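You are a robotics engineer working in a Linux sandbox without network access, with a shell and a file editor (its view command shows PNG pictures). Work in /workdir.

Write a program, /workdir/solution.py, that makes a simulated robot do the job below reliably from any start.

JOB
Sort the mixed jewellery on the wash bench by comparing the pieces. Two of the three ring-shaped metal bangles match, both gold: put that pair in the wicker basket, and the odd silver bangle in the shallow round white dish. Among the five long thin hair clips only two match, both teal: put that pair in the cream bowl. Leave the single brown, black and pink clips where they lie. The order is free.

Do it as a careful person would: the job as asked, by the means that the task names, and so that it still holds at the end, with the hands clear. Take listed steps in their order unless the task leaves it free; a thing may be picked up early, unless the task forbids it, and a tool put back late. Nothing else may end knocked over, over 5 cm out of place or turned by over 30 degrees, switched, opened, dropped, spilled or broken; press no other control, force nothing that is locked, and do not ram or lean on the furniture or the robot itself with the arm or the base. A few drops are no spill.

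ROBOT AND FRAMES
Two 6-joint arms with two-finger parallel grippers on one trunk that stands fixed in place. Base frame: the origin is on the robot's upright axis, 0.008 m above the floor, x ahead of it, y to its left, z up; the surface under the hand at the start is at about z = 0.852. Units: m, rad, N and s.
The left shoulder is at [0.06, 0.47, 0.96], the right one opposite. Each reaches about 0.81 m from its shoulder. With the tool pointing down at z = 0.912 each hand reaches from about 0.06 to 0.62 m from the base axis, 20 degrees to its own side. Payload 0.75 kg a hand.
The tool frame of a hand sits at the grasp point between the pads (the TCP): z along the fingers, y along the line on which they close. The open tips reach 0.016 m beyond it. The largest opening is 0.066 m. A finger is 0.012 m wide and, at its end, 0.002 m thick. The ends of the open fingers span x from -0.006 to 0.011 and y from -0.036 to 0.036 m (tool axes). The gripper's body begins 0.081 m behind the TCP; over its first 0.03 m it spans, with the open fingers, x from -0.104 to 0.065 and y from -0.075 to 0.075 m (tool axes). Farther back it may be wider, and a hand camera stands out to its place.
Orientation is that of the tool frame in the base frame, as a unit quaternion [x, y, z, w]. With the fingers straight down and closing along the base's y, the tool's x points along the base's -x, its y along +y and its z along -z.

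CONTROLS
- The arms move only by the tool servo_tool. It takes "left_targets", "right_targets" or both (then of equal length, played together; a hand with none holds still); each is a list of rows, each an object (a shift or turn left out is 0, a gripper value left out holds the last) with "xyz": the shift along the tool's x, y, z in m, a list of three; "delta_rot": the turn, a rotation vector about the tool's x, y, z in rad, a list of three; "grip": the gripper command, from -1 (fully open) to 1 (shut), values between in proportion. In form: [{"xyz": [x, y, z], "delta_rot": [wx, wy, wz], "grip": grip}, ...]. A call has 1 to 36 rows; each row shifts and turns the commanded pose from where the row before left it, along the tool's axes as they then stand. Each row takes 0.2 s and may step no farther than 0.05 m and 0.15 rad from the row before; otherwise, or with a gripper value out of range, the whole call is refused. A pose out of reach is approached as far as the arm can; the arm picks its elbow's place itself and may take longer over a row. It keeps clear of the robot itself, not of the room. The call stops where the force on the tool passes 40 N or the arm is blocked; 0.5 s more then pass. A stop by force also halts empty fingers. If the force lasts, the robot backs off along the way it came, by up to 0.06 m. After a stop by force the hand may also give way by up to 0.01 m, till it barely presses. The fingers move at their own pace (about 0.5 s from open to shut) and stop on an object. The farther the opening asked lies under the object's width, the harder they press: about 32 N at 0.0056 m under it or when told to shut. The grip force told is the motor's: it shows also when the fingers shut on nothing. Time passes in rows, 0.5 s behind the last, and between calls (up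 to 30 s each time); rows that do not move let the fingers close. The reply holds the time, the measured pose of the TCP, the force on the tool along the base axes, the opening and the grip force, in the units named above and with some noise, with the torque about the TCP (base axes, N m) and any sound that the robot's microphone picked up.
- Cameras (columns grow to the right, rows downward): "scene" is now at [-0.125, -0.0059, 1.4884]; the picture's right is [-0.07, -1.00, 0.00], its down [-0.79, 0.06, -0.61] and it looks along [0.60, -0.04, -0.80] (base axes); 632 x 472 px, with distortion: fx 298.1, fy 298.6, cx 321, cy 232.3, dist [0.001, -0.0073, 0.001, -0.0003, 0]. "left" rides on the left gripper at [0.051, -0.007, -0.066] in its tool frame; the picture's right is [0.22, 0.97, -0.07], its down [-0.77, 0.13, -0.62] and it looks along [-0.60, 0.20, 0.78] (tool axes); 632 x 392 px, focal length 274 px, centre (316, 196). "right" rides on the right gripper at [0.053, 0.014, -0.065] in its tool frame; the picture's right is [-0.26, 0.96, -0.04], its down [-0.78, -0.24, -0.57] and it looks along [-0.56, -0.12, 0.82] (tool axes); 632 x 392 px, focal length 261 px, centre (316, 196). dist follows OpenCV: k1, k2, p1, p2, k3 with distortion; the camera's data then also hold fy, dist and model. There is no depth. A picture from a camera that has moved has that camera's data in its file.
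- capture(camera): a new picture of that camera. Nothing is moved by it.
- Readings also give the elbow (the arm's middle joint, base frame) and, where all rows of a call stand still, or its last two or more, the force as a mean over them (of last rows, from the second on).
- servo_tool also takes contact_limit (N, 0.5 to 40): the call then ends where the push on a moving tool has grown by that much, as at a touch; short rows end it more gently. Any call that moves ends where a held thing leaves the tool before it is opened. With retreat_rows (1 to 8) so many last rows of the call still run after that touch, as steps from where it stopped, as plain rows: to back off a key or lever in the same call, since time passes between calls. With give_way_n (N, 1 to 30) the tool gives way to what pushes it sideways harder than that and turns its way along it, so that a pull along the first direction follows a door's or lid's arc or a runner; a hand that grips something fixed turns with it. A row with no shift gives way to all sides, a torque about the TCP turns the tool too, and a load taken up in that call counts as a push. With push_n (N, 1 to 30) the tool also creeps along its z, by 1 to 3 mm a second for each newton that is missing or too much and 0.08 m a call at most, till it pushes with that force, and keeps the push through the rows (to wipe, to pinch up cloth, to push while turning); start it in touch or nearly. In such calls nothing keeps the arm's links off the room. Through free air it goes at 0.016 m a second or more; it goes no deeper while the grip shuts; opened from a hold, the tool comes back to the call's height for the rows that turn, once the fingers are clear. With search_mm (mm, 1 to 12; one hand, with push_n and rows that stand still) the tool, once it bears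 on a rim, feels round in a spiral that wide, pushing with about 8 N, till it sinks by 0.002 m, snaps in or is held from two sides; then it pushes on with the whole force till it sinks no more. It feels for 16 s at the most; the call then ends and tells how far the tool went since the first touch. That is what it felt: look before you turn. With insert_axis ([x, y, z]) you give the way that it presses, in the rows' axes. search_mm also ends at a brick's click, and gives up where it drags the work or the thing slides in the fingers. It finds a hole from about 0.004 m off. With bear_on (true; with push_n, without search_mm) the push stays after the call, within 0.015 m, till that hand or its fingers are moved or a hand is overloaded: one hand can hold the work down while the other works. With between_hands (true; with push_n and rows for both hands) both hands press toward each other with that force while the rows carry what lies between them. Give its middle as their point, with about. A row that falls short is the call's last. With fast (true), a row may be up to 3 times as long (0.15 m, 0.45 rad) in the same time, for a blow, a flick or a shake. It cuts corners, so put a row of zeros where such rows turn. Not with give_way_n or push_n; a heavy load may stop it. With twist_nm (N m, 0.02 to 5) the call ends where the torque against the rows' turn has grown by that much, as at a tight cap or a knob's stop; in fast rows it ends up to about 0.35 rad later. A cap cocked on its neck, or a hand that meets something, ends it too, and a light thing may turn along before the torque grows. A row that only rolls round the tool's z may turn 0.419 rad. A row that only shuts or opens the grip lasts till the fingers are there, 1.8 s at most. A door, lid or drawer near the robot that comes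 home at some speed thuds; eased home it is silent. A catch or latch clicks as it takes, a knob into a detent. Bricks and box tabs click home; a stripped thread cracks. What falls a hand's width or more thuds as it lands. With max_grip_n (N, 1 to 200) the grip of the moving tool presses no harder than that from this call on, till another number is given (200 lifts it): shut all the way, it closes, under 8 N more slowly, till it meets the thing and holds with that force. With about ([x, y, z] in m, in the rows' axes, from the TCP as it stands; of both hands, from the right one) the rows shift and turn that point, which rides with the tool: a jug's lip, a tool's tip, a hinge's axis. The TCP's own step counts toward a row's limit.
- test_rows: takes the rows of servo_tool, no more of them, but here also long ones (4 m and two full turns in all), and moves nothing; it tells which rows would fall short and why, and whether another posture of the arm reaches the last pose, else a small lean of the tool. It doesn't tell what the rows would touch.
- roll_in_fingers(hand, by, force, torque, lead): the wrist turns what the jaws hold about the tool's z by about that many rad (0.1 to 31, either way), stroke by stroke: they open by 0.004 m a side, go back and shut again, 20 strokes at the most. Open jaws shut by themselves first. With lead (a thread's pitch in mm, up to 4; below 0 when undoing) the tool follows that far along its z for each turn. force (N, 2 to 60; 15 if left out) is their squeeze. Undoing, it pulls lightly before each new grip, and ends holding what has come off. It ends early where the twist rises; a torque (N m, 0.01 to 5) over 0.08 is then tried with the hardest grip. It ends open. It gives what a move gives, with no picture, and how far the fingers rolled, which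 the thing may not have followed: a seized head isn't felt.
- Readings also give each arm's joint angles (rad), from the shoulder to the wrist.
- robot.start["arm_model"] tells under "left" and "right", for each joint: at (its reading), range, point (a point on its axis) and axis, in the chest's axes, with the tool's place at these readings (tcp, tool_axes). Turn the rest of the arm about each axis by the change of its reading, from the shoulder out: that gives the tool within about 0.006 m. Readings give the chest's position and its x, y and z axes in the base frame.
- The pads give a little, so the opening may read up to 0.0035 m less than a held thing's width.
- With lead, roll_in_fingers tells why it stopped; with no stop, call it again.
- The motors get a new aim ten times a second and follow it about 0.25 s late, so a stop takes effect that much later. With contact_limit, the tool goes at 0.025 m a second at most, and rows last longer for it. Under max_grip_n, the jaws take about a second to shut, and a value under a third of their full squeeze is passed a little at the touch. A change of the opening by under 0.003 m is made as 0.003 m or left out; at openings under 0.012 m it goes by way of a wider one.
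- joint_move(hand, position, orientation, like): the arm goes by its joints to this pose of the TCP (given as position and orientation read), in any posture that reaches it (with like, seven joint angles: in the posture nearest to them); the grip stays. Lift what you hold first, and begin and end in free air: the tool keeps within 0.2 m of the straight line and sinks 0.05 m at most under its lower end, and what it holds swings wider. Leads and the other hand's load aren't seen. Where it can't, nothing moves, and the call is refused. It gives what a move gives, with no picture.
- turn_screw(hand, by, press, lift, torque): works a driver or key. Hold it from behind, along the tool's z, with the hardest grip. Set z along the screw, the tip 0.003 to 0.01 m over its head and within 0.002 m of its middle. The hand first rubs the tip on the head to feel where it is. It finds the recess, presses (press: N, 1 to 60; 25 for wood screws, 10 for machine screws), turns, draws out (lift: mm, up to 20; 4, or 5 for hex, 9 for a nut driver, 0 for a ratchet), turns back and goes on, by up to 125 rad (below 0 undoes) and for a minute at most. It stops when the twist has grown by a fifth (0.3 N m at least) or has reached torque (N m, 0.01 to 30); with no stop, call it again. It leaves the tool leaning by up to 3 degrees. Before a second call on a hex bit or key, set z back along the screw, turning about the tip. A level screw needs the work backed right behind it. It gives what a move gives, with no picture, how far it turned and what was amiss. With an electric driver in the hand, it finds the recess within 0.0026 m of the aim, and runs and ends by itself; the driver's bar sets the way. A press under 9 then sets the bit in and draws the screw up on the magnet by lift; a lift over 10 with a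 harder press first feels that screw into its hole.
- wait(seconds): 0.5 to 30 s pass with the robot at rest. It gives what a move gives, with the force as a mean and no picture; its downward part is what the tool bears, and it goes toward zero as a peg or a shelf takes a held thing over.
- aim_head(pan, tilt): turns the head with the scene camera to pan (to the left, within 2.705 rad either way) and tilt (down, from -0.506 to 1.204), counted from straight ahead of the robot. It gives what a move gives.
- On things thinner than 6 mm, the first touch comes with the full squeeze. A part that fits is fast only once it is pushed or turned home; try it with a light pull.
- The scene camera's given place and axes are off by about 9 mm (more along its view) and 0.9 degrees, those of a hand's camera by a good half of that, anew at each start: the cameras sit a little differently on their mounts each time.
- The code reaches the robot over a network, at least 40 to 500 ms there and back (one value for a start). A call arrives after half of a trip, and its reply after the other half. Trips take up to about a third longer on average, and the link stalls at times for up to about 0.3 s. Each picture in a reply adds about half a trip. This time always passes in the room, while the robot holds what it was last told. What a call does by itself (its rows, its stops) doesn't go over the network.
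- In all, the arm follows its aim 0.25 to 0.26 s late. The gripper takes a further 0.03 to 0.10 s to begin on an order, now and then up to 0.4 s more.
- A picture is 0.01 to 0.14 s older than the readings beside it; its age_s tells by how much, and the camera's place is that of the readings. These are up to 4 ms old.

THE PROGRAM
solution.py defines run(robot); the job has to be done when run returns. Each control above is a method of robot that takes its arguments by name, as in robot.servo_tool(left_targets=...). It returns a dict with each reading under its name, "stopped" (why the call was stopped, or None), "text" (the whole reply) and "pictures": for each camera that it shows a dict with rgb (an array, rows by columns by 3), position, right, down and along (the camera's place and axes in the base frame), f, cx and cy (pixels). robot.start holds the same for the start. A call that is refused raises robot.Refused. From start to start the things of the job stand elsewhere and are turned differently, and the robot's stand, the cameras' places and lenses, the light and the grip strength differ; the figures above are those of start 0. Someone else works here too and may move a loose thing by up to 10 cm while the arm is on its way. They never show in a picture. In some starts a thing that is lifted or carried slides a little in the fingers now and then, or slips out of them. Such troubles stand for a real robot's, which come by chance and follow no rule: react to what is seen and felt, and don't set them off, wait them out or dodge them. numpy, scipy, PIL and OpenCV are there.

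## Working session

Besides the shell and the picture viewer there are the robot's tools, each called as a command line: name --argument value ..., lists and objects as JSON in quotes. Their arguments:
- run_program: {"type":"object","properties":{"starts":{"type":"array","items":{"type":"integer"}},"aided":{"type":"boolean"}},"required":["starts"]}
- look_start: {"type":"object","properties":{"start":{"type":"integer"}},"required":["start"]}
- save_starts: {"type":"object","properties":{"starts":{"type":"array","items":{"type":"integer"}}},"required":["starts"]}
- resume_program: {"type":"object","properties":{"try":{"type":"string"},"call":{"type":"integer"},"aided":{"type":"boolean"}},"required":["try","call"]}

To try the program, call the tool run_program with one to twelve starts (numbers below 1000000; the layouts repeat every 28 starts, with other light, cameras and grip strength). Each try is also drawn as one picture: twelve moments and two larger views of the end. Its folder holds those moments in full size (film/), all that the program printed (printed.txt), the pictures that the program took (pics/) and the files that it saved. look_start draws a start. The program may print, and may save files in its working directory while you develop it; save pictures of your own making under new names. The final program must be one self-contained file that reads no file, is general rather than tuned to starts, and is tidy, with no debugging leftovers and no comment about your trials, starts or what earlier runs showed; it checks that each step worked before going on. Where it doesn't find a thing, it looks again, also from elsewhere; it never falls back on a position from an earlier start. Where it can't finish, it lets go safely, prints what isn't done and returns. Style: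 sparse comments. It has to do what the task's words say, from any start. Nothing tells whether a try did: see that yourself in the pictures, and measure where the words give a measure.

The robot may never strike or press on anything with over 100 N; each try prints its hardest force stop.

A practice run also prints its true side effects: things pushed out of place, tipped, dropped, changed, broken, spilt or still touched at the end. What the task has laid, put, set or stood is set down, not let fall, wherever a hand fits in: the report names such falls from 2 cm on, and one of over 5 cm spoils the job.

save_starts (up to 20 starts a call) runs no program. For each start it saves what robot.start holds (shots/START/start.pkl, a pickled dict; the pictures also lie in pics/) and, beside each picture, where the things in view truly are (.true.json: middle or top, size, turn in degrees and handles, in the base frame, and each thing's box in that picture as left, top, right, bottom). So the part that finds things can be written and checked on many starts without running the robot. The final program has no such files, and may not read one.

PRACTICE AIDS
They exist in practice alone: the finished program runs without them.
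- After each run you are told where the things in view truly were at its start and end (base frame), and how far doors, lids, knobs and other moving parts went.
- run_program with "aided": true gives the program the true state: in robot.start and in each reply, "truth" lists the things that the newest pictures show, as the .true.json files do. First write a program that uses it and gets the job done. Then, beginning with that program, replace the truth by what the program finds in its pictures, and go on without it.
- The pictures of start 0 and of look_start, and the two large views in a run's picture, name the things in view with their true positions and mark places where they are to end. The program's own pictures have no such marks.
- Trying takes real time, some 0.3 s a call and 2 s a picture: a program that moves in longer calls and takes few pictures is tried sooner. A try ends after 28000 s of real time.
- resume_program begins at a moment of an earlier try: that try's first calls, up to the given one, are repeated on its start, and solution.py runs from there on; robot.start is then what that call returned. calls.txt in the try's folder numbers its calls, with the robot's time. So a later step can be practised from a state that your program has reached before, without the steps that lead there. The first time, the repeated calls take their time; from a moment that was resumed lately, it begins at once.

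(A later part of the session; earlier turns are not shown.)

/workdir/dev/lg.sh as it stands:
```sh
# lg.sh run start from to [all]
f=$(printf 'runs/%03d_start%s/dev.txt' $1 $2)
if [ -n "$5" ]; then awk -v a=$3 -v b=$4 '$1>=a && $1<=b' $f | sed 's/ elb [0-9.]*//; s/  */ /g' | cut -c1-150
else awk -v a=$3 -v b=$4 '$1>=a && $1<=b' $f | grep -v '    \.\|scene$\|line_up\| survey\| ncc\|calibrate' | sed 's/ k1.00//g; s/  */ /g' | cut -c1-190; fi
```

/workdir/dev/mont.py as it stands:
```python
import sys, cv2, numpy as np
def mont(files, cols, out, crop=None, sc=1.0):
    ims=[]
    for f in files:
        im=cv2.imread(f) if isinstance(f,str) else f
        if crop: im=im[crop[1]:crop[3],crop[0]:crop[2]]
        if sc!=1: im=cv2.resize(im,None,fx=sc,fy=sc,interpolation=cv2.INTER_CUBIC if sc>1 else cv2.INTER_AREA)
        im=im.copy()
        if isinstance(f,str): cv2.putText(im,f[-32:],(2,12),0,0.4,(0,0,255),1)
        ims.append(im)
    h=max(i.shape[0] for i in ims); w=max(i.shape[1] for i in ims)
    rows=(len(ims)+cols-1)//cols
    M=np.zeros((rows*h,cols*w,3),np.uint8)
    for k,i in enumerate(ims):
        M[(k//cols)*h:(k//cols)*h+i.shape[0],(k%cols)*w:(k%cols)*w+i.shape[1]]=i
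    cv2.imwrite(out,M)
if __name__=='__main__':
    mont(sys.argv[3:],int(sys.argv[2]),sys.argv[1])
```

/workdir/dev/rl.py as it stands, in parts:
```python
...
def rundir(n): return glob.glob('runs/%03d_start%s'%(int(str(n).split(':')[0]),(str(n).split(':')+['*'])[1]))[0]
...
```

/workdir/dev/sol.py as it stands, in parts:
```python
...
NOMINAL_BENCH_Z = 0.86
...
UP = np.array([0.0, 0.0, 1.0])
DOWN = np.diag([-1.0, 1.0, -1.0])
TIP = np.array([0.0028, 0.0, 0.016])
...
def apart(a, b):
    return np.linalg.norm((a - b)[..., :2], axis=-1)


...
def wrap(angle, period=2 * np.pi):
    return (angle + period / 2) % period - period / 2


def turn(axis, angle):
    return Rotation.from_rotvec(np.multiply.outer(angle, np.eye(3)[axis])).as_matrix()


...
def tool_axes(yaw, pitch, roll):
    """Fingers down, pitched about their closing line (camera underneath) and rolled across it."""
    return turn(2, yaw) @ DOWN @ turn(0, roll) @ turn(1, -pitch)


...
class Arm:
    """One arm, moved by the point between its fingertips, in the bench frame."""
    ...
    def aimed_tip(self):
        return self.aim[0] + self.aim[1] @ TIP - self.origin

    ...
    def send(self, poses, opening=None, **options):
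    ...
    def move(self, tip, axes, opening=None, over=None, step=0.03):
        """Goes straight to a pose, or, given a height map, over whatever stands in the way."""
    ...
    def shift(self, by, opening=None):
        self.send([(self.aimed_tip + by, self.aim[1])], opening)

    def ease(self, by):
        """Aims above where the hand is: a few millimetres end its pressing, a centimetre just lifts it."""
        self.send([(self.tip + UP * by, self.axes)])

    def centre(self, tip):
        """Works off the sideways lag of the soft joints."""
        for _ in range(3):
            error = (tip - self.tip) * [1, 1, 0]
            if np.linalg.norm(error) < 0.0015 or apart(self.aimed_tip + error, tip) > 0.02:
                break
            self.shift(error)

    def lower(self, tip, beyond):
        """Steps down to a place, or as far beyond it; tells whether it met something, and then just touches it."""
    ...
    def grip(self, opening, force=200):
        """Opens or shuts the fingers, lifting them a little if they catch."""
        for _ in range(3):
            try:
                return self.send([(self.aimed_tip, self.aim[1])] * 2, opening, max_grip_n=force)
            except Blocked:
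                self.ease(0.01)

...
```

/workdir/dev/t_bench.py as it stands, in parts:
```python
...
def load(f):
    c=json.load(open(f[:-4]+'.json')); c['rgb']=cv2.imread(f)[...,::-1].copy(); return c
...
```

```bash
cd /workdir && sh dev/lg.sh 11 11 108 120 a; echo; sh dev/lg.sh 11 17 115 130 a
```

```text
 108.2 . r 1 [ 0.5209 -0.1987 0.8732] lag [1.6 1.6 6.6] F [6.5, 2.7, 6.4] 0.032 
 109.0 . r 1 [ 0.5208 -0.1992 0.8674] lag [1.4 1.1 6.4] F [5.0, 2.8, 6.5] 0.032 
 109.8 . r 1 [ 0.5207 -0.1987 0.8645] lag [1.3 1.6 6. ] F [4.8, 3.4, 6.2] 0.032 
 110.6 . r 1 [ 0.5207 -0.199 0.8627] lag [1.1 2.2 6.7] F [5.2, 4.0, 6.1] 0.032 
 111.4 . r 1 [ 0.5208 -0.199 0.8622] lag [1.2 2.2 8.7] F [9.2, 7.2, 11.9] 0.032 
 112.2 . r 1 [ 0.5207 -0.1991 0.8624] lag [ 1.1 2.1 11.4] F [12.1, 9.3, 17.4] 0.0317 
 113.0 . r 1 [ 0.5197 -0.1978 0.865 ] lag [-0.9 1.2 -1.4] F [-20.1, -11.6, -2.9] 0.032 
 113.0 touch [-0.0013 0.0023 0.0024]
 115.4 . r 2 [ 0.52 -0.1976 0.8666] lag [-0.6 1.4 0.2] F [-16.2, -10.7, -0.9] 0.0124 
 116.5 . r 2 [ 0.52 -0.1976 0.8666] lag [-0.6 1.4 0.2] F [-5.0, -1.3, 2.0] 0.0117 
 116.5 shut 0.0117
 118.3 . r 6 [ 0.5164 -0.2005 0.8887] lag [ 21.4 1.4 -79.1] F [15.1, 9.6, 3.8] 0 stopped in row 4 (right hand): the held thing left the tool; the comm

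 115.9 . r 1 [ 0.355 -0.3565 0.8621] lag [2. 1.7 7.1] F [1.9, 1.0, 12.0] 0.0315 
 116.8 . r 1 [ 0.3555 -0.3564 0.8619] lag [2.5 1.8 9.4] F [3.5, -1.1, 18.4] 0.0308 
 117.8 . r 1 [ 0.3532 -0.3562 0.8627] lag [-2.1 0.1 -3.3] F [1.5, 0.1, -6.6] 0.0322 
 117.8 touch [-0.0011 -0.0004 0.0017]
 120.3 . r 2 [ 0.353 -0.3557 0.8627] lag [-2.3 0.6 -3.3] F [1.6, 0.1, -0.5] 0.0109 
 121.4 . r 2 [ 0.353 -0.3557 0.8627] lag [-2.3 0.6 -3.3] F [0.8, -0.1, -0.3] 0.0105 
 121.4 shut 0.0105
 123.3 . r 6 [ 0.3445 -0.3397 0.9595] lag [-2. -2.5 -8.5] F [0.2, -0.5, -8.6] 0.0105 
 123.3 release 2.364 [0. 0. 0.032] [0. 0.]
 126.6 . r 12 [ 0.4043 -0.1485 0.9889] lag [ 0. -1.9 3.9] F [-15.5, -14.1, -6.8] 0.0105 
 126.6 pic 21 scene
 126.6 ncc bowl 0.8898 0.7558
 126.6 pic 22 right {clip 0.411,-0.147,0.005 y-154 t90} {clip 0.311,-0.130,-0.000 y86 t0} {bowl 0.431,-0.134,-0.000 y80 t0}
 126.6 rim [-0.0005 0.0055 0.0065] 0.6508
 128.4 . r 4 [ 0.4056 -0.1472 0.9874] lag [-19.7 -9.1 63.1] F [8.1, 8.2, 6.1] 0 stopped in row 1 (right hand): the held thing left the tool; the comma
```

```bash
cd /workdir && cat dev/t_held.py; cat dev/rl.py; sh dev/lg.sh 11 11 94 155
```

```text
import sys; sys.path[:0]=['dev']
from rl import *
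for n in sys.argv[1:]:
    last=None
    for t,h,p,q,op,hold,T in pickle.load(open(rundir(n)+'/moves.pkl','rb')):
        if not hold: last=None; continue
        R=Rotation.from_quat(q).as_matrix(); tip=p+R@TIP
        if not T: continue
        o=min(T,key=lambda o:np.linalg.norm(o['centre']-tip)); loc=(o['centre']-tip)@R*1000
        if last is None or np.linalg.norm(loc-last[0])>5 or abs(op-last[1])>.001:
            print(n,'NEW' if last is None else '   ','%.0f'%t,h[0],o['name'][-4:],np.round(loc).astype(int),'tilt',o['tilt'],'op',op,'tip',np.round(tip,2)); last=(loc,op)
import sys,glob,pickle,json; sys.path[:0]=['dev']
from mont import *
from sol import *; import sol
def rundir(n): return glob.glob('runs/%03d_start%s'%(int(str(n).split(':')[0]),(str(n).split(':')+['*'])[1]))[0]
_C={}
def entries(n):
    if n not in _C:
        d=rundir(n); L=pickle.load(open(d+'/log.pkl','rb'))
        F=sorted(glob.glob(d+'/pics/*.png')); F=F[len(F)-len(L):]
        for e,f in zip(L,F): e['file']=f; assert e['cam'] in f
        _C[n]=L
    return _C[n]
def getview(e):
    pic=dict(e['pic'],rgb=cv2.imread(e['file'])[...,::-1].copy())
    if e['cam']=='scene': return View(pic,-UP*.86),pic
    v=View(pic,e['axes']@e['shift']-e['origin'])
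    tcp=np.array(pic['position'])-e['axes']@e['campos']
    v.hide([tcp-e['origin']+((FINGER+[0,e['opening']/2,0])*[1,s,1])@e['axes'].T for s in (1,-1)],4)
    v.tcp=tcp-e['origin']
    return v,pic
def draw(im,v,t,col=(0,0,255)):
    for p in v.project(outline(t)): cv2.circle(im,(int(p[0]),int(p[1])),1,col,-1)
if __name__=='__main__':
    L=entries(sys.argv[1]); ims=[]
    for k in sys.argv[2:]:
        im=cv2.imread(L[int(k)]['file']); cv2.putText(im,k,(4,22),0,.8,(0,0,255),2); ims.append(im)
    mont(ims,2 if len(ims)<5 else 3,'dev/m0.png',sc=1 if len(ims)<5 else .8)
 94.5 grasp <teal 0.534,-0.195,0.000 y26 s0.77 t-0.02> right 0 -8 0.032 0.8161 bowl
 99.0 pic 18 right {clip 0.531,-0.187,0.001 y28 t0} {ngle 0.526,-0.107,0.001 y-85 t0}
 99.0 spot <teal 0.539,-0.197,0.000 y29 s0.83 t0.01>
 103.0 pic 19 right {clip 0.526,-0.186,0.001 y28 t0} {ngle 0.521,-0.106,0.001 y-85 t0}
 103.0 spot <teal 0.533,-0.188,0.000 y29 s0.68 t0.01>
 104.8 pic 20 right {clip 0.527,-0.193,0.001 y28 t0} {ngle 0.522,-0.113,0.001 y-85 t0}
 104.8 spot <teal 0.536,-0.195,0.000 y30 s0.71 t0.01>
 113.0 touch [-0.0013 0.0023 0.0024]
 116.5 shut 0.0117
 122.5 LOST
 122.5 grasp <teal 0.540,-0.205,0.000 y29 s0.75 t-0.02> right 0 -16 0.032 1.521 bowl
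 127.0 pic 22 right {clip 0.532,-0.202,0.001 y30 t0} {ngle 0.521,-0.112,0.001 y-85 t0}
 127.0 spot <teal 0.545,-0.210,0.000 y31 s0.80 t0.00>
 129.4 pic 23 right {clip 0.526,-0.197,0.001 y30 t0} {ngle 0.515,-0.107,0.001 y-85 t0}
 129.4 spot <teal 0.539,-0.198,0.000 y31 s0.57 t0.01>
 131.2 pic 24 right {clip 0.527,-0.205,0.001 y30 t0} {ngle 0.516,-0.115,0.001 y-85 t0}
 131.2 spot <teal 0.540,-0.205,0.000 y31 s0.65 t0.00>
 138.6 touch [-0.0006 0.0007 0.0026]
 149.6 shut 0.012
```

```bash
cd /workdir && python3 dev/rl.py 11:11 18 20 22 24; cp dev/m0.png dev/m1.png; python3 dev/t_held.py 11:11 11:17 | grep clip; python3 dev/rl.py 11:17 18 20 22 25
```

```text
11:11 NEW 118 r clip [ 2 -3 26] tilt 0 op 0.0 tip [ 0.52 -0.2   0.89]
11:11     120 r clip [-23  -1 110] tilt 0 op 0.0 tip [ 0.5  -0.2   0.97]
11:11     122 r clip [-101    9  212] tilt 0 op 0.0 tip [ 0.25 -0.45  1.07]
11:11 NEW 152 r clip [ 9  4 44] tilt 0 op 0.0 tip [ 0.52 -0.21  0.91]
11:11     153 r clip [-18   8 128] tilt 0 op 0.0 tip [ 0.49 -0.2   0.99]
11:11     156 r clip [-102    8  212] tilt 0 op 0.0 tip [ 0.25 -0.45  1.07]
11:11 NEW 178 r clip [ 4  5 -3] tilt 5 op 0.0122 tip [ 0.36 -0.32  0.96]
11:11     191 r clip [ 5  4 -1] tilt 15 op 0.02 tip [ 0.38 -0.14  0.89]
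11:11 NEW 273 r clip [12  5 32] tilt 0 op 0.0 tip [ 0.53 -0.22  0.9 ]
11:11     274 r clip [-14   9 117] tilt 0 op 0.0 tip [ 0.5  -0.21  0.98]
11:11     277 r clip [-100    7  213] tilt 0 op 0.0 tip [ 0.25 -0.45  1.07]
11:11 NEW 303 r clip [10 -3 42] tilt 0 op 0.0 tip [ 0.53 -0.23  0.9 ]
11:11     305 r clip [-16   1 127] tilt 0 op 0.0 tip [ 0.51 -0.23  0.99]
11:11     307 r clip [-100   11  211] tilt 0 op 0.0 tip [ 0.25 -0.45  1.07]
11:11 NEW 339 r clip [13  1  0] tilt 13 op 0.0122 tip [ 0.49 -0.24  0.96]
11:11     342 r clip [ 3  1 -7] tilt 11 op 0.0122 tip [ 0.38 -0.2   0.97]
11:11     350 r clip [-5  0 11] tilt 14 op 0.02 tip [ 0.38 -0.15  0.9 ]
11:17 NEW 123 r clip [-7  1 -1] tilt 2 op 0.0105 tip [ 0.34 -0.34  0.96]
11:17     127 r clip [-4 -5  5] tilt 5 op 0.0105 tip [ 0.4  -0.15  0.99]
11:17     128 r clip [ -5 -12  92] tilt 90 op 0.0 tip [ 0.41 -0.15  0.99]
11:17     130 r clip [-29  -9 182] tilt 90 op 0.0 tip [ 0.39 -0.15  1.08]
11:17     133 r clip [-229  119  218] tilt 0 op 0.0 tip [ 0.25 -0.45  1.08]
11:17 NEW 168 r clip [-13  -4   1] tilt 20 op 0.0105 tip [ 0.49 -0.23  0.95]
11:17     170 r clip [122  55  81] tilt 0 op 0.0 tip [ 0.42 -0.17  0.97]
11:17     172 r clip [100  59 175] tilt 0 op 0.0 tip [ 0.38 -0.17  1.06]
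11:17     174 r clip [-224  119  209] tilt 0 op 0.0 tip [ 0.25 -0.45  1.07]
11:17 NEW 238 r clip [-1 -3 29] tilt 0 op 0.0 tip [ 0.56 -0.21  0.89]
11:17     240 r clip [-24  -4 111] tilt 0 op 0.0 tip [ 0.53 -0.22  0.97]
11:17     244 r clip [-228  117  213] tilt 0 op 0.0 tip [ 0.25 -0.45  1.07]
11:17 NEW 326 r clip [-3  0 35] tilt 0 op 0.0 tip [ 0.56 -0.21  0.9 ]
11:17     328 r clip [-29  -1 117] tilt 0 op 0.0 tip [ 0.54 -0.22  0.98]
11:17     332 r clip [-223  120  214] tilt 0 op 0.0 tip [ 0.25 -0.45  1.07]
11:17 NEW 364 r clip [-8 -1 37] tilt 0 op 0.0 tip [ 0.56 -0.21  0.9 ]
11:17     366 r clip [-33  -3 120] tilt 0 op 0.0 tip [ 0.54 -0.22  0.98]
11:17     370 r clip [-229  118  212] tilt 0 op 0.0 tip [ 0.25 -0.45  1.07]
```

View /workdir/dev/m1.png

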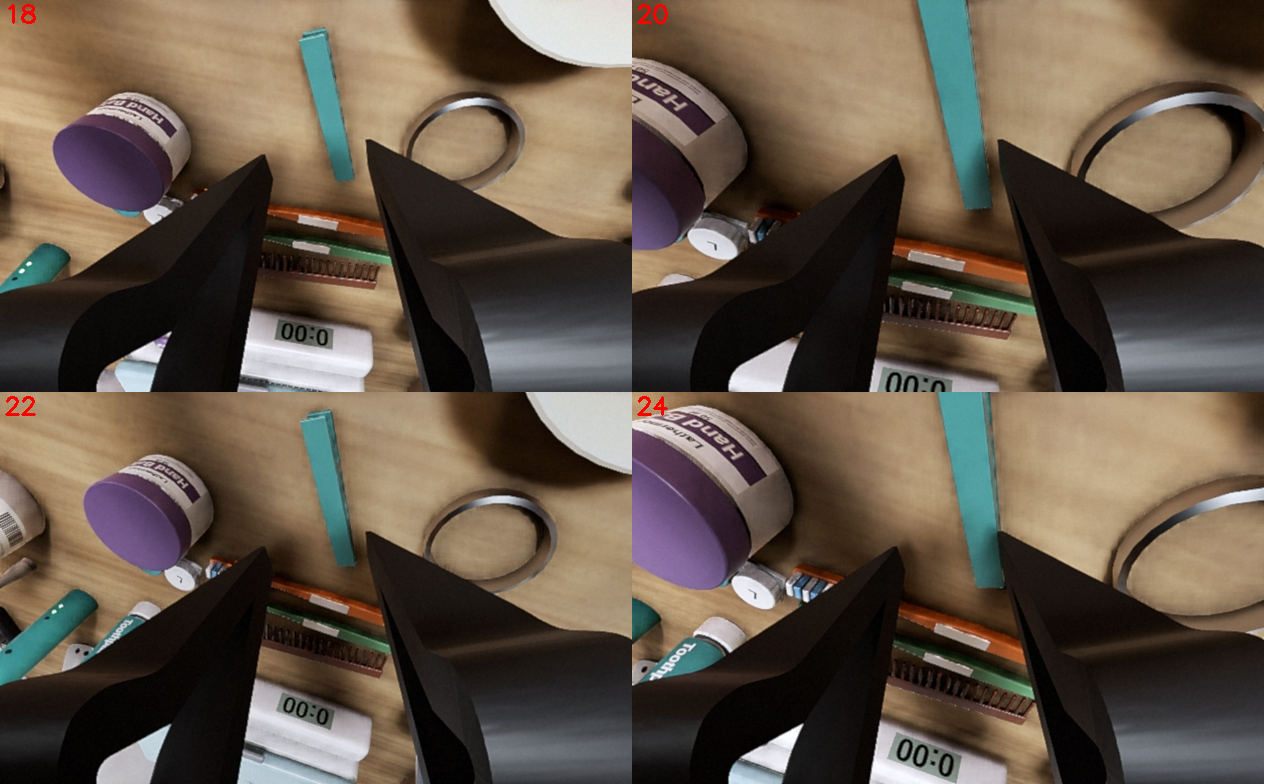

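View /workdir/dev/m0.png

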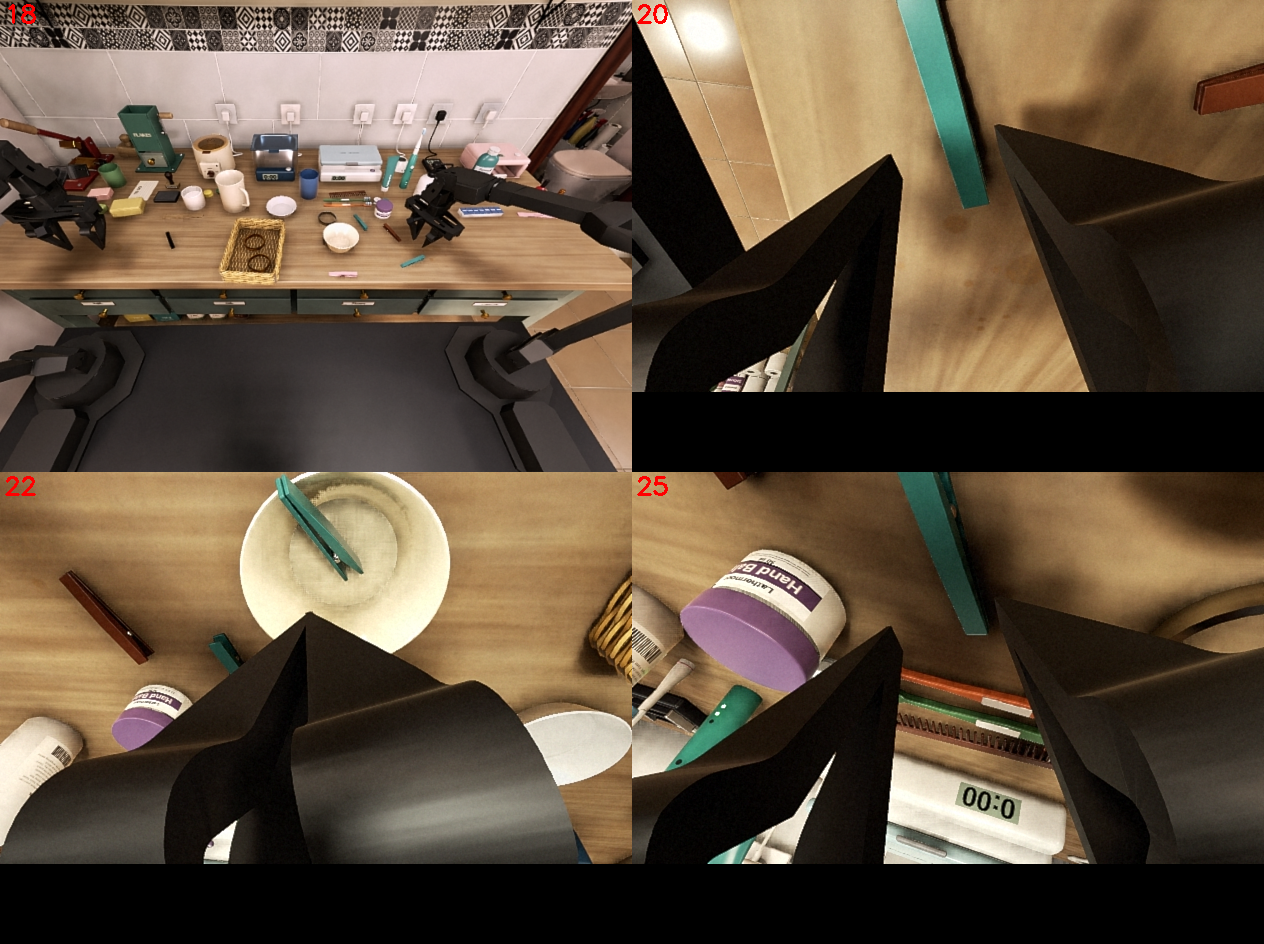

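```bash
cd /workdir && ls runs/011_start17; head -20 runs/011_start17/calls.txt | cut -c1-250; python3 dev/brief.py 10:17 10:8 9:17; python3 dev/t_held.py 10:17 10:8 9:17 | grep clip
```

```text
calls.txt
dev.txt
film
film.png
log.pkl
moves.pkl
pics
printed.txt
solution.py
1 2.0 s servo_tool
2 3.2 s servo_tool
3 3.4 s capture
4 5.8 s servo_tool
5 7.0 s servo_tool
6 7.1 s capture
7 8.6 s aim_head
8 8.8 s capture
9 12.7 s servo_tool
10 12.9 s capture
11 14.7 s servo_tool
12 15.6 s servo_tool
13 15.8 s capture
14 16.9 s servo_tool
15 17.1 s capture
16 18.2 s servo_tool
17 19.1 s servo_tool
18 20.1 s servo_tool
19 21.0 s servo_tool
20 21.9 s servo_tool
== runs/010_start17
7 gold 0.346,0.294 l p0 r0 c0.07 .82 .78 .83 T-1,2,4 shut6 rel0.1 set0,-1,-4 .72
53 gold 0.483,0.291 l p0 r0 c0.33 .84 .78 T-1,-1,-1 shut4 rel0.3 set1,0,-4 .69
94 teal 0.358,-0.348 r p0 r0 c2.28 .68 .71 .63 T-3,-1,1 shut10 rel2.1 STOP@118.3 LOST
122 teal 0.338,-0.306 r p0 r0 c2.19 .65 .72 .65 T-5,-3,1 shut10 rel2.1 rim-2,6,5(0.64) set0,-1,0 cov0.9
161 teal 0.529,-0.217 r p35 r-8 c5.22 .72 NONE
173 teal 0.529,-0.217 r p0 r-24 c5.42 .57 .53 .51 .50 T-1,-2,-4 shut0
215 silver 0.551,-0.101 r p47 r-8 c7.67 NONE
225 silver 0.552,-0.101 r p47 r0 c8.66 .70 .64 .60 T0,0,4 shut8 rel5.9 rim8,-16,13(0.53) set-1,2,1 .61
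269 teal 0.526,-0.223 r p20 r-24 c5.73 .54 .51 .50 T0,-4,18
298 teal 0.526,-0.223 r p20 r-24 c6.03 .56 .43 .38 .43 T0,0,-5 shut10 STOP@336.0 LOST I1 I1 I2 I1 I1 I2 I0 I0 I0 I1 I1 I0 I0 I0
== runs/010_start8
7 gold 0.312,0.276 l p0 r0 c0.08 .82 .77 T-3,2,1 shut4 rel0.1 set-2,2,-1 .73
51 gold 0.391,0.324 l p0 r0 c0.20 .79 .78 T-4,2,4 shut4 rel0.2 set-2,3,0 .73
93 teal 0.414,-0.239 r p-10 r-8 c1.89 .76 .74 T-3,-2,1 shut11 STOP@114.0 LOST
118 teal 0.420,-0.245 r p20 r8 c1.94 .84 .68 .62 T-3,-1,2 shut11 rel0.9 rim-2,-2,-2(0.80) set2,0,1 cov1.3
163 teal 0.453,-0.310 r p10 r0 c4.22 .78 .76 T-3,-2,-1 shut11 rel3.2 rim-2,1,1(0.41) set2,0,-1 cov2.2
209 silver 0.486,-0.124 l p41 r-16 c6.80 .81 .73 .73 T1,-1,-2 shut4 rel3.0 rim0,-1,-6(0.47) set0,0,1 .82
== runs/009_start17
7 gold 0.346,0.294 l p0 r0 c0.07 .86 .81 T0,1,3 shut6 rel0.1 set0,-1,-3 .75
51 gold 0.483,0.290 l p10 r0 c0.37 .86 .77 T0,-1,0 shut5 rel0.3 set2,-1,-2 .74
93 teal 0.358,-0.347 r p0 r0 c2.29 .52
98 teal 0.358,-0.347 r p0 r0 c2.31 .58 .55 .64 T2,0,1 shut10 rel2.1 rim-2,4,6(0.66) setNO1,1,-1
143 silver 0.550,-0.100 r p47 r-8 c7.86 .70 .63 .55 T1,2,4 shut4 rel5.8 rim3,-16,13(0.49) set3,-1,2 .61
196 teal 0.525,-0.205 r p20 r-24 c12.5 NONE
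208 teal 0.524,-0.206 r p20 r-24 c12.5 NONE
219 teal 0.524,-0.205 r p20 r-24 c15.3 NONE
231 teal 0.524,-0.206 r p20 r-24 c12.4 NONE
10:17 NEW 115 r clip [-7  2 -1] tilt 1 op 0.0105 tip [ 0.34 -0.34  0.96]
10:17     118 r clip [ 90   3 128] tilt 0 op 0.0 tip [ 0.4  -0.15  0.99]
10:17     120 r clip [ 67   7 225] tilt 0 op 0.0 tip [ 0.38 -0.15  1.09]
10:17     123 r clip [-84 128 210] tilt 0 op 0.0 tip [ 0.25 -0.45  1.07]
10:17 NEW 142 r clip [-9 -2 -1] tilt 2 op 0.0105 tip [ 0.31 -0.31  0.96]
10:17     155 r clip [-5 -3 17] tilt 33 op 0.0206 tip [ 0.42 -0.14  0.9 ]
10:17 NEW 336 r clip [-10   9  45] tilt 0 op 0.0 tip [ 0.51 -0.24  0.9 ]
10:17     338 r clip [-21  15 137] tilt 0 op 0.0 tip [ 0.46 -0.23  0.98]
10:17     340 r clip [-223  115  205] tilt 0 op 0.0 tip [ 0.26 -0.45  1.06]
10:8 NEW 114 r clip [ -1 -10  49] tilt 0 op 0.0 tip [ 0.4  -0.22  0.91]
10:8     116 r clip [-28 -10 132] tilt 0 op 0.0 tip [ 0.39 -0.22  1.  ]
10:8     119 r clip [-193  148  211] tilt 0 op 0.0 tip [ 0.25 -0.45  1.07]
10:8 NEW 142 r clip [23 -1 -3] tilt 9 op 0.0111 tip [ 0.4  -0.26  0.96]
10:8     157 r clip [20  0 -4] tilt 2 op 0.0199 tip [ 0.36 -0.05  0.89]
10:8 NEW 185 r clip [-29   1   6] tilt 1 op 0.0111 tip [ 0.39 -0.29  0.96]
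10:8     189 r clip [-24  -2  10] tilt 4 op 0.0111 tip [ 0.37 -0.12  0.99]
10:8     202 r clip [-22   8  12] tilt 7 op 0.02 tip [ 0.36 -0.08  0.89]
9:17 NEW 123 r clip [ 7 -1 -2] tilt 3 op 0.0105 tip [ 0.35 -0.36  0.95]
9:17     127 r clip [-3 -3 -1] tilt 6 op 0.0105 tip [ 0.42 -0.14  0.99]
```

```bash
cd /workdir && cat > dev/t_mv.py <<'E'
import sys; sys.path[:0]=['dev']
from rl import *
n=sys.argv[1]; a,b=map(float,sys.argv[2:4])
for m in pickle.load(open(rundir(n)+'/moves.pkl','rb')):
    t,h,p,q,op,hold,T=m[:7]
    if not(a<=t<=b) or not T: continue
    R=Rotation.from_quat(q).as_matrix(); tip=p+R@TIP
    o=min(T,key=lambda o:np.linalg.norm(o['centre']-tip)); loc=(o['centre']-tip)@R*1000
    print('%.1f'%t,'tip',np.round(tip,4),'op',op,o['name'][-4:],o['centre'],o.get('foot_top_z'),'y',o['yaw'],'t',o['tilt'],'loc',np.round(loc,1),*m[7:])
E
python3 dev/t_mv.py 11:11 109 120; python3 dev/t_mv.py 11:11 136 152;  python3 dev/t_mv.py 11:17 114 129; python3 -c "
import pickle
M=pickle.load(open('runs/011_start11/moves.pkl','rb'))
print(M[100][6][:3])"
```

```text
109.0 tip [ 0.5208 -0.1992  0.8674] op 0.032 clip [0.511, -0.198, 0.863] [0.861, 0.865] y 28.0 t 0 loc [7.9 6.5 3.5]
109.8 tip [ 0.5207 -0.1987  0.8645] op 0.032 clip [0.511, -0.198, 0.863] [0.861, 0.865] y 28.0 t 0 loc [8.  5.6 0.7]
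110.6 tip [ 0.5207 -0.199   0.8627] op 0.032 clip [0.511, -0.198, 0.863] [0.861, 0.865] y 28.0 t 0 loc [ 7.8  5.7 -1.1]
111.4 tip [ 0.5208 -0.199   0.8622] op 0.032 clip [0.511, -0.198, 0.863] [0.861, 0.865] y 28.0 t 0 loc [ 7.9  5.6 -1.6]
112.2 tip [ 0.5207 -0.1991  0.8624] op 0.0317 clip [0.511, -0.198, 0.863] [0.861, 0.865] y 28.0 t 0 loc [ 7.8  5.7 -1.4]
113.0 tip [ 0.5197 -0.1978  0.865 ] op 0.032 clip [0.511, -0.198, 0.863] [0.861, 0.865] y 28.0 t 0 loc [7.6 4.4 1.4]
115.4 tip [ 0.52   -0.1976  0.8666] op 0.0124 clip [0.512, -0.2, 0.863] [0.861, 0.865] y 28.0 t 2 loc [8.1 2.4 3.3]
116.5 tip [ 0.52   -0.1976  0.8666] op 0.0117 clip [0.512, -0.2, 0.863] [0.861, 0.865] y 28.0 t 2 loc [8.1 2.4 3.3]
118.3 tip [ 0.5164 -0.2005  0.8887] op 0.0 clip [0.517, -0.208, 0.863] [0.861, 0.865] y 30.0 t 0 loc [ 2.5 -3.5 26.4]
136.2 tip [ 0.5309 -0.2067  0.8685] op 0.032 clip [0.517, -0.208, 0.863] [0.861, 0.865] y 30.0 t 0 loc [12.6  7.4  3.4]
137.0 tip [ 0.5308 -0.2068  0.8673] op 0.0317 clip [0.517, -0.208, 0.863] [0.861, 0.865] y 30.0 t 0 loc [12.4  7.1  2.2]
137.8 tip [ 0.5308 -0.2068  0.8673] op 0.0317 clip [0.517, -0.208, 0.863] [0.861, 0.865] y 30.0 t 0 loc [12.4  7.1  2.2]
138.6 tip [ 0.5295 -0.2081  0.8677] op 0.032 clip [0.517, -0.208, 0.863] [0.861, 0.865] y 30.0 t 0 loc [10.6  7.7  2.6]
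139.6 tip [ 0.5289 -0.2082  0.8678] op 0.02 clip [0.517, -0.21, 0.863] [0.861, 0.865] y 29.0 t 0 loc [11.1  5.9  3.2]
140.4 tip [ 0.5289 -0.2082  0.8678] op 0.02 clip [0.517, -0.21, 0.863] [0.861, 0.865] y 29.0 t 0 loc [11.1  5.9  3.2]
141.3 tip [ 0.5293 -0.2079  0.8678] op 0.02 clip [0.517, -0.21, 0.863] [0.861, 0.865] y 29.0 t 0 loc [11.6  5.8  3.2]
142.1 tip [ 0.5299 -0.2074  0.8678] op 0.02 clip [0.517, -0.21, 0.863] [0.861, 0.865] y 29.0 t 0 loc [12.4  5.7  3.2]
142.9 tip [ 0.5311 -0.2063  0.8679] op 0.02 clip [0.517, -0.21, 0.863] [0.861, 0.865] y 29.0 t 0 loc [14.   5.4  3.3]
143.7 tip [ 0.5314 -0.2061  0.8677] op 0.02 clip [0.517, -0.21, 0.863] [0.861, 0.865] y 29.0 t 0 loc [14.4  5.4  3. ]
144.5 tip [ 0.5321 -0.2051  0.8668] op 0.02 clip [0.517, -0.21, 0.863] [0.861, 0.865] y 29.0 t 0 loc [15.5  4.6  2.3]
145.3 tip [ 0.5322 -0.2051  0.8667] op 0.02 clip [0.517, -0.21, 0.863] [0.861, 0.865] y 29.0 t 0 loc [15.6  4.6  2.1]
146.1 tip [ 0.5323 -0.205   0.8667] op 0.0198 clip [0.517, -0.21, 0.863] [0.861, 0.865] y 29.0 t 0 loc [15.7  4.6  2.1]
146.9 tip [ 0.5321 -0.2056  0.8696] op 0.02 clip [0.517, -0.21, 0.863] [0.861, 0.865] y 29.0 t 0 loc [15.3  5.8  4.9]
148.6 tip [ 0.532  -0.2057  0.8698] op 0.0124 clip [0.519, -0.213, 0.864] [0.861, 0.867] y 30.0 t 12 loc [15.   2.1  5.1]
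149.6 tip [ 0.532  -0.2057  0.8698] op 0.012 clip [0.519, -0.213, 0.864] [0.861, 0.867] y 30.0 t 12 loc [15.   2.1  5.1]
151.5 tip [ 0.5239 -0.2056  0.9061] op 0.0 clip [0.52, -0.218, 0.863] [0.861, 0.865] y 29.0 t 0 loc [ 9.4  3.9 43.8]
114.0 tip [ 0.3551 -0.3561  0.866 ] op 0.0318 clip [0.357, -0.359, 0.863] [0.861, 0.864] y 113.0 t 0 loc [-3.4  0.7  3. ]
114.9 tip [ 0.3543 -0.3565  0.8627] op 0.0318 clip [0.357, -0.359, 0.863] [0.861, 0.864] y 113.0 t 0 loc [-3.3  1.6 -0.3]
115.9 tip [ 0.355  -0.3565  0.8621] op 0.0315 clip [0.357, -0.359, 0.863] [0.861, 0.864] y 113.0 t 0 loc [-3.   1.1 -0.9]
116.8 tip [ 0.3555 -0.3564  0.8619] op 0.0308 clip [0.357, -0.359, 0.863] [0.861, 0.864] y 113.0 t 0 loc [-2.9  0.5 -1.1]
117.8 tip [ 0.3532 -0.3562  0.8627] op 0.0322 clip [0.357, -0.359, 0.863] [0.861, 0.864] y 113.0 t 0 loc [-3.9  2.6 -0.4]
120.3 tip [ 0.353  -0.3557  0.8627] op 0.0109 clip [0.356, -0.36, 0.863] [0.861, 0.865] y 112.0 t 2 loc [-5.1  1.3 -0.4]
121.4 tip [ 0.353  -0.3557  0.8627] op 0.0105 clip [0.356, -0.36, 0.863] [0.861, 0.865] y 112.0 t 2 loc [-5.1  1.3 -0.4]
123.3 tip [ 0.3445 -0.3397  0.9595] op 0.0105 clip [0.348, -0.346, 0.96] [0.958, 0.962] y 111.0 t 2 loc [-7.2  1.1 -0.7]
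126.6 tip [ 0.4043 -0.1485  0.9889] op 0.0105 clip [0.409, -0.152, 0.984] [0.981, 0.987] y -166.0 t 5 loc [-3.7 -4.7  4.9]
128.4 tip [ 0.4056 -0.1472  0.9874] op 0.0 clip [0.413, -0.157, 0.895] [0.866, 0.924] y -154.0 t 90 loc [ -4.6 -11.6  92.4]
[{'name': 'bangle', 'centre': [0.414, 0.056, 0.873], 'size': [0.07, 0.07, 0.012], 'yaw': -66.0, 'tilt': 0, 'foot_top_z': [0.867, 0.879]}, {'name': 'bangle', 'centre': [0.336, 0.063, 0.873], 'size': [0.07, 0.07, 0.012], 'yaw': 175.0, 'tilt': 0, 'foot_top_z': [0.867, 0.879]}, {'name': 'hair clip', 'centre': [0.517, -0.208, 0.863], 'size': [0.095, 0.013, 0.003], 'yaw': 30.0, 'tilt': 0, 'foot_top_z': [0.861, 0.865]}]
```

```bash
cd /workdir && python3 -c "
import json,glob
for s in (0,11):
  f=glob.glob('shots/%d/pics/*scene*.true.json'%s)[0]
  d=json.load(open(f)); d=d if isinstance(d,list) else d.get('things',d)
  for t in d:
    if 'clip' in t['name'] or 'bowl' in t['name']: print(s,t)
" | cut -c1-220
cat > dev/exp_grip.py <<'E'


def run(robot):
    origin = UP * NOMINAL_BENCH_Z
    left, arm = Arm(robot, "left", origin), Arm(robot, "right", origin)
    last = {}
    orig = robot.servo_tool
    class R:
        start, Refused, capture = robot.start, robot.Refused, staticmethod(robot.capture)
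        @staticmethod
        def servo_tool(**kw):
            last["r"] = orig(**kw)
            return last["r"]
    arm.robot = R
    left.move(np.array([0.25, 0.45, 0.21]), DOWN)
    arm.move(np.array([0.25, -0.45, 0.21]), DOWN)
    last["r"] = robot.capture(camera="scene")
    out = open("exp.txt", "w")
    home = np.array(CLIPAT)
    def clip(near):
        return min((t for t in last["r"]["truth"] if t["name"] == "hair clip" and "centre" in t), key=lambda t: apart(np.array(t["centre"]), near))
    origin[2] = clip(home)["foot_top_z"][0]
    def state():
        c = clip(arm.tip)
        loc = (c["centre"] - origin - arm.tip) @ arm.axes * 1000
        return "[%d %d %.1f t%d o%.1f f%.0f]" % (*loc, c["tilt"], arm.opening * 1000, last["r"]["right_grasp_force"])
    near = home
    for along, h, force, roll, pitch in TRIALS:
        c = clip(near)
        near = np.array(c["centre"]) - origin
        yaw = np.radians(c["yaw"])
        tip = near * [1, 1, 0] + turn(2, yaw)[:, 0] * along / 1000
        yaw = wrap(yaw - 0.5, np.pi) + 0.5
        axes = tool_axes(yaw, np.radians(pitch), np.radians(roll))
        line = "a%d h%d F%d r%d p%d t0=%d: " % (along, h, force, roll, pitch, c["tilt"])
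        try:
            arm.move(tip + UP * 0.025, axes, 0.030)
            arm.centre(tip)
            ease, arm.ease = arm.ease, lambda by: None
            arm.lower(tip + UP * 0.002, 0.02)
            arm.ease = ease
            z0 = arm.tip[2]
            for by in (0.005, 0.009, 0.012, 0.015):
                arm.ease(by)
                if arm.tip[2] > z0 + h / 1000 + 0.0005:
                    break
            for _ in range(12):
                if arm.tip[2] < z0 + h / 1000 + 0.0007:
                    break
                arm.shift(-UP * max(0.0015, arm.aimed_tip[2] - z0 - h / 1000 + 0.002))
            arm.grip(0.0, force)
            line += "z0 %.1f h %.1f " % (z0 * 1000, (arm.tip[2] - z0) * 1000) + state()
            base = arm.tip.copy()
            arm.move(base + UP * 0.03, axes, step=0.012)
            line += state()
            arm.send([(base + [0.03 * s, 0.03 * s, 0.03], turn(2, 0.5 * s) @ axes) for s in (1, -1, 1, -1, 0)])
            line += state()
            arm.move(home * [1, 1, 0] + UP * (base[2] - 0.002), axes, step=0.008)
        except Blocked as e:
            line += " " + str(e)[:60] + state()
        try:
            arm.grip(0.03)
            arm.shift(UP * 0.03)
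        except Blocked:
            pass
        out.write(line + "\n"); out.flush()
E
```

```text
0 {'name': 'hair clip', 'centre': [0.316, -0.321, 0.854], 'size': [0.091, 0.012, 0.003], 'yaw': -97.0, 'tilt': 0, 'foot_top_z': [0.852, 0.855], 'box': [415, 238, 450, 244]}
0 {'name': 'salts bowl', 'top': [0.332, -0.147, 0.857], 'size': [0.058, 0.058], 'yaw': 28.0}
0 {'name': 'hair clip', 'centre': [0.388, -0.324, 0.854], 'size': [0.091, 0.012, 0.003], 'yaw': -82.0, 'tilt': 0, 'foot_top_z': [0.852, 0.855], 'box': [409, 218, 442, 225]}
0 {'name': 'hair clip', 'centre': [0.241, -0.313, 0.854], 'size': [0.091, 0.012, 0.003], 'yaw': 177.0, 'tilt': 0, 'foot_top_z': [0.852, 0.855], 'box': [432, 251, 446, 282]}
0 {'name': 'hair clip', 'centre': [0.483, 0.365, 0.854], 'size': [0.091, 0.012, 0.003], 'yaw': -79.0, 'tilt': 0, 'foot_top_z': [0.852, 0.855], 'box': [165, 205, 199, 214]}
0 {'name': 'hair clip', 'centre': [0.247, -0.218, 0.854], 'size': [0.091, 0.012, 0.003], 'yaw': 112.0, 'tilt': 0, 'foot_top_z': [0.852, 0.855], 'box': [383, 260, 416, 275]}
0 {'name': 'hair clip jaw', 'centre': [0.317, -0.318, 0.861], 'handles': [[0.321, -0.282, 0.867]], 'moves': 'turns', 'axis': [-0.99, 0.12, 0.0], 'pivot': [0.319, -0.303, 0.859], 'now': -0.0, 'shut_open': [0.0, 19.0], 'bo
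0 {'name': 'hair clip jaw', 'centre': [0.388, -0.321, 0.861], 'handles': [[0.383, -0.285, 0.867]], 'moves': 'turns', 'axis': [-0.99, -0.14, 0.0], 'pivot': [0.386, -0.305, 0.859], 'now': -0.0, 'shut_open': [0.0, 19.0], 'b
0 {'name': 'salts bowl', 'centre': [0.332, -0.147, 0.879], 'size': [0.124, 0.121, 0.053], 'yaw': 28.0, 'tilt': 0, 'foot_top_z': [0.852, 0.905], 'box': [343, 210, 393, 253]}
0 {'name': 'hair clip jaw', 'centre': [0.248, -0.221, 0.861], 'handles': [[0.262, -0.255, 0.867]], 'moves': 'turns', 'axis': [0.93, 0.38, 0.0], 'pivot': [0.254, -0.236, 0.859], 'now': -0.0, 'shut_open': [0.0, 19.0], 'box
11 {'name': 'hair clip', 'centre': [0.511, -0.198, 0.863], 'size': [0.095, 0.013, 0.003], 'yaw': 28.0, 'tilt': 0, 'foot_top_z': [0.861, 0.865], 'box': [343, 201, 362, 218]}
11 {'name': 'salts bowl', 'top': [0.377, -0.131, 0.866], 'size': [0.061, 0.061], 'yaw': -158.0}
11 {'name': 'hair clip', 'centre': [0.368, -0.302, 0.863], 'size': [0.095, 0.013, 0.003], 'yaw': -135.0, 'tilt': 0, 'foot_top_z': [0.861, 0.865], 'box': [379, 231, 409, 248]}
11 {'name': 'hair clip', 'centre': [0.356, -0.438, 0.863], 'size': [0.095, 0.013, 0.003], 'yaw': 165.0, 'tilt': 0, 'foot_top_z': [0.861, 0.865], 'box': [434, 228, 441, 252]}
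11 {'name': 'hair clip', 'centre': [0.417, 0.412, 0.863], 'size': [0.095, 0.013, 0.003], 'yaw': 81.0, 'tilt': 0, 'foot_top_z': [0.861, 0.865], 'box': [146, 236, 178, 241]}
11 {'name': 'hair clip', 'centre': [0.268, -0.148, 0.863], 'size': [0.095, 0.013, 0.003], 'yaw': 111.0, 'tilt': 0, 'foot_top_z': [0.861, 0.865], 'box': [334, 263, 365, 276]}
11 {'name': 'hair clip jaw', 'centre': [0.269, -0.151, 0.871], 'handles': [[0.282, -0.186, 0.876]], 'moves': 'turns', 'axis': [0.94, 0.35, 0.0], 'pivot': [0.275, -0.166, 0.868], 'now': -0.0, 'shut_open': [0.0, 19.0], 'bo
11 {'name': 'salts bowl', 'centre': [0.377, -0.131, 0.889], 'size': [0.13, 0.127, 0.055], 'yaw': -158.0, 'tilt': 0, 'foot_top_z': [0.861, 0.917], 'box': [318, 212, 362, 249]}
11 {'name': 'hair clip jaw', 'centre': [0.37, -0.3, 0.871], 'handles': [[0.397, -0.272, 0.876]], 'moves': 'turns', 'axis': [-0.71, 0.7, 0.0], 'pivot': [0.381, -0.288, 0.868], 'now': -0.0, 'shut_open': [0.0, 19.0], 'box':
11 {'name': 'hair clip jaw', 'centre': [0.509, -0.2, 0.871], 'handles': [[0.475, -0.218, 0.876]], 'moves': 'turns', 'axis': [0.47, -0.88, 0.0], 'pivot': [0.494, -0.207, 0.868], 'now': -0.0, 'shut_open': [0.0, 19.0], 'box
```

```bash
cd /workdir && (cat src/a_see.py src/b_plan.py | grep -v '# DEV'; echo 'CLIPAT=[0.368,-0.302,0]
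TRIALS=[(a,h,F,0,0) for F in (200,8) for a in (10,0,-10,-19) for h in (0,2,4)]+[(a,h,200,-12,0) for a in (8,-8,-19) for h in (0,3)]'; cat dev/exp_grip.py) > solution.py; python3 -m py_compile solution.py
```

```text
(no output)
```

run_program --starts '[11]' --aided true

```text
start 11: the program ran to its end; ended at 637 s after 602 calls; force stops 1, the hardest at 40 N; side effects: none; picture: runs/012_start11/film.png
truly, at the start (base frame, m): bangle middle [0.431, 0.194, 0.867], turned -109.0 degrees; guest basket top [0.374, 0.06, 0.867], turned 6.0 degrees; bangle middle [0.297, 0.27, 0.867], turned -134.0 degrees; hair clip middle [0.511, -0.198, 0.863], turned 28.0 degrees; salts bowl top [0.377, -0.131, 0.866], turned -158.0 degrees; hair clip middle [0.368, -0.302, 0.863], turned -135.0 degrees; bangle middle [0.506, -0.118, 0.867], turned -85.0 degrees; spare soap dish top [0.557, 0.079, 0.866], turned -94.0 degrees; hair clip middle [0.356, -0.438, 0.863], turned 165.0 degrees; hair clip middle [0.417, 0.412, 0.863], turned 81.0 degrees; hair clip middle [0.268, -0.148, 0.863], turned 111.0 degrees; hair clip jaw middle [0.269, -0.151, 0.871], turned to -0.0 degrees (shut 0.0, open 19.0); salts bowl middle [0.377, -0.131, 0.889], turned -158.0 degrees; guest basket middle [0.374, 0.06, 0.886], turned 6.0 degrees; hair clip jaw middle [0.37, -0.3, 0.871], turned to -0.0 degrees (shut 0.0, open 19.0); hair clip jaw middle [0.509, -0.2, 0.871], turned to -0.0 degrees (shut 0.0, open 19.0)
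truly, at the end (base frame, m): bangle middle [0.431, 0.194, 0.867], turned -109.0 degrees; guest basket top [0.374, 0.06, 0.867], turned 6.0 degrees; bangle middle [0.297, 0.27, 0.867], turned -134.0 degrees; hair clip middle [0.511, -0.198, 0.863], turned 28.0 degrees; salts bowl top [0.378, -0.129, 0.866], turned -157.0 degrees; hair clip middle [0.328, -0.254, 0.863], turned -161.0 degrees; bangle middle [0.506, -0.118, 0.867], turned -85.0 degrees; spare soap dish top [0.557, 0.079, 0.866], turned -94.0 degrees; hair clip middle [0.356, -0.438, 0.863], turned 165.0 degrees; hair clip middle [0.417, 0.412, 0.863], turned 81.0 degrees; hair clip middle [0.268, -0.148, 0.863], turned 111.0 degrees; hair clip jaw middle [0.331, -0.253, 0.871], turned to -0.0 degrees (shut 0.0, open 19.0); salts bowl middle [0.378, -0.129, 0.889], turned -157.0 degrees; hair clip jaw middle [0.269, -0.151, 0.871], turned to -0.0 degrees (shut 0.0, open 19.0); hair clip jaw middle [0.509, -0.2, 0.871], turned to -0.0 degrees (shut 0.0, open 19.0); hair clip jaw middle [0.359, -0.438, 0.871], turned to -0.0 degrees (shut 0.0, open 19.0)
truly, parts that move: hair clip jaw turns from 0 (shut) to 19 (open) degrees: -0 at the start, -0 to -0 on the way, -0 at the end; hair clip jaw turns from 0 (shut) to 19 (open) degrees: -0 at the start, -0 to -0 on the way, -0 at the end; hair clip jaw turns from 0 (shut) to 19 (open) degrees: -0 at the start, -0 to -0 on the way, -0 at the end; hair clip jaw turns from 0 (shut) to 19 (open) degrees: -0 at the start, -0 to -0 on the way, -0 at the end; hair clip jaw turns from 0 (shut) to 19 (open) degrees: -0 at the start, -0 to -0 on the way, -0 at the end; hair clip jaw turns from 0 (shut) to 19 (open) degrees: -0 at the start, -0 to -0 on the way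, -0 at the end; hair clip jaw turns from 0 (shut) to 19 (open) degrees: -0 at the start, -0 to -0 on the way, -0 at the end; hair clip jaw turns from 0 (shut) to 19 (open) degrees: 0 at the start, 0 to 0 on the way, 0 at the end
```

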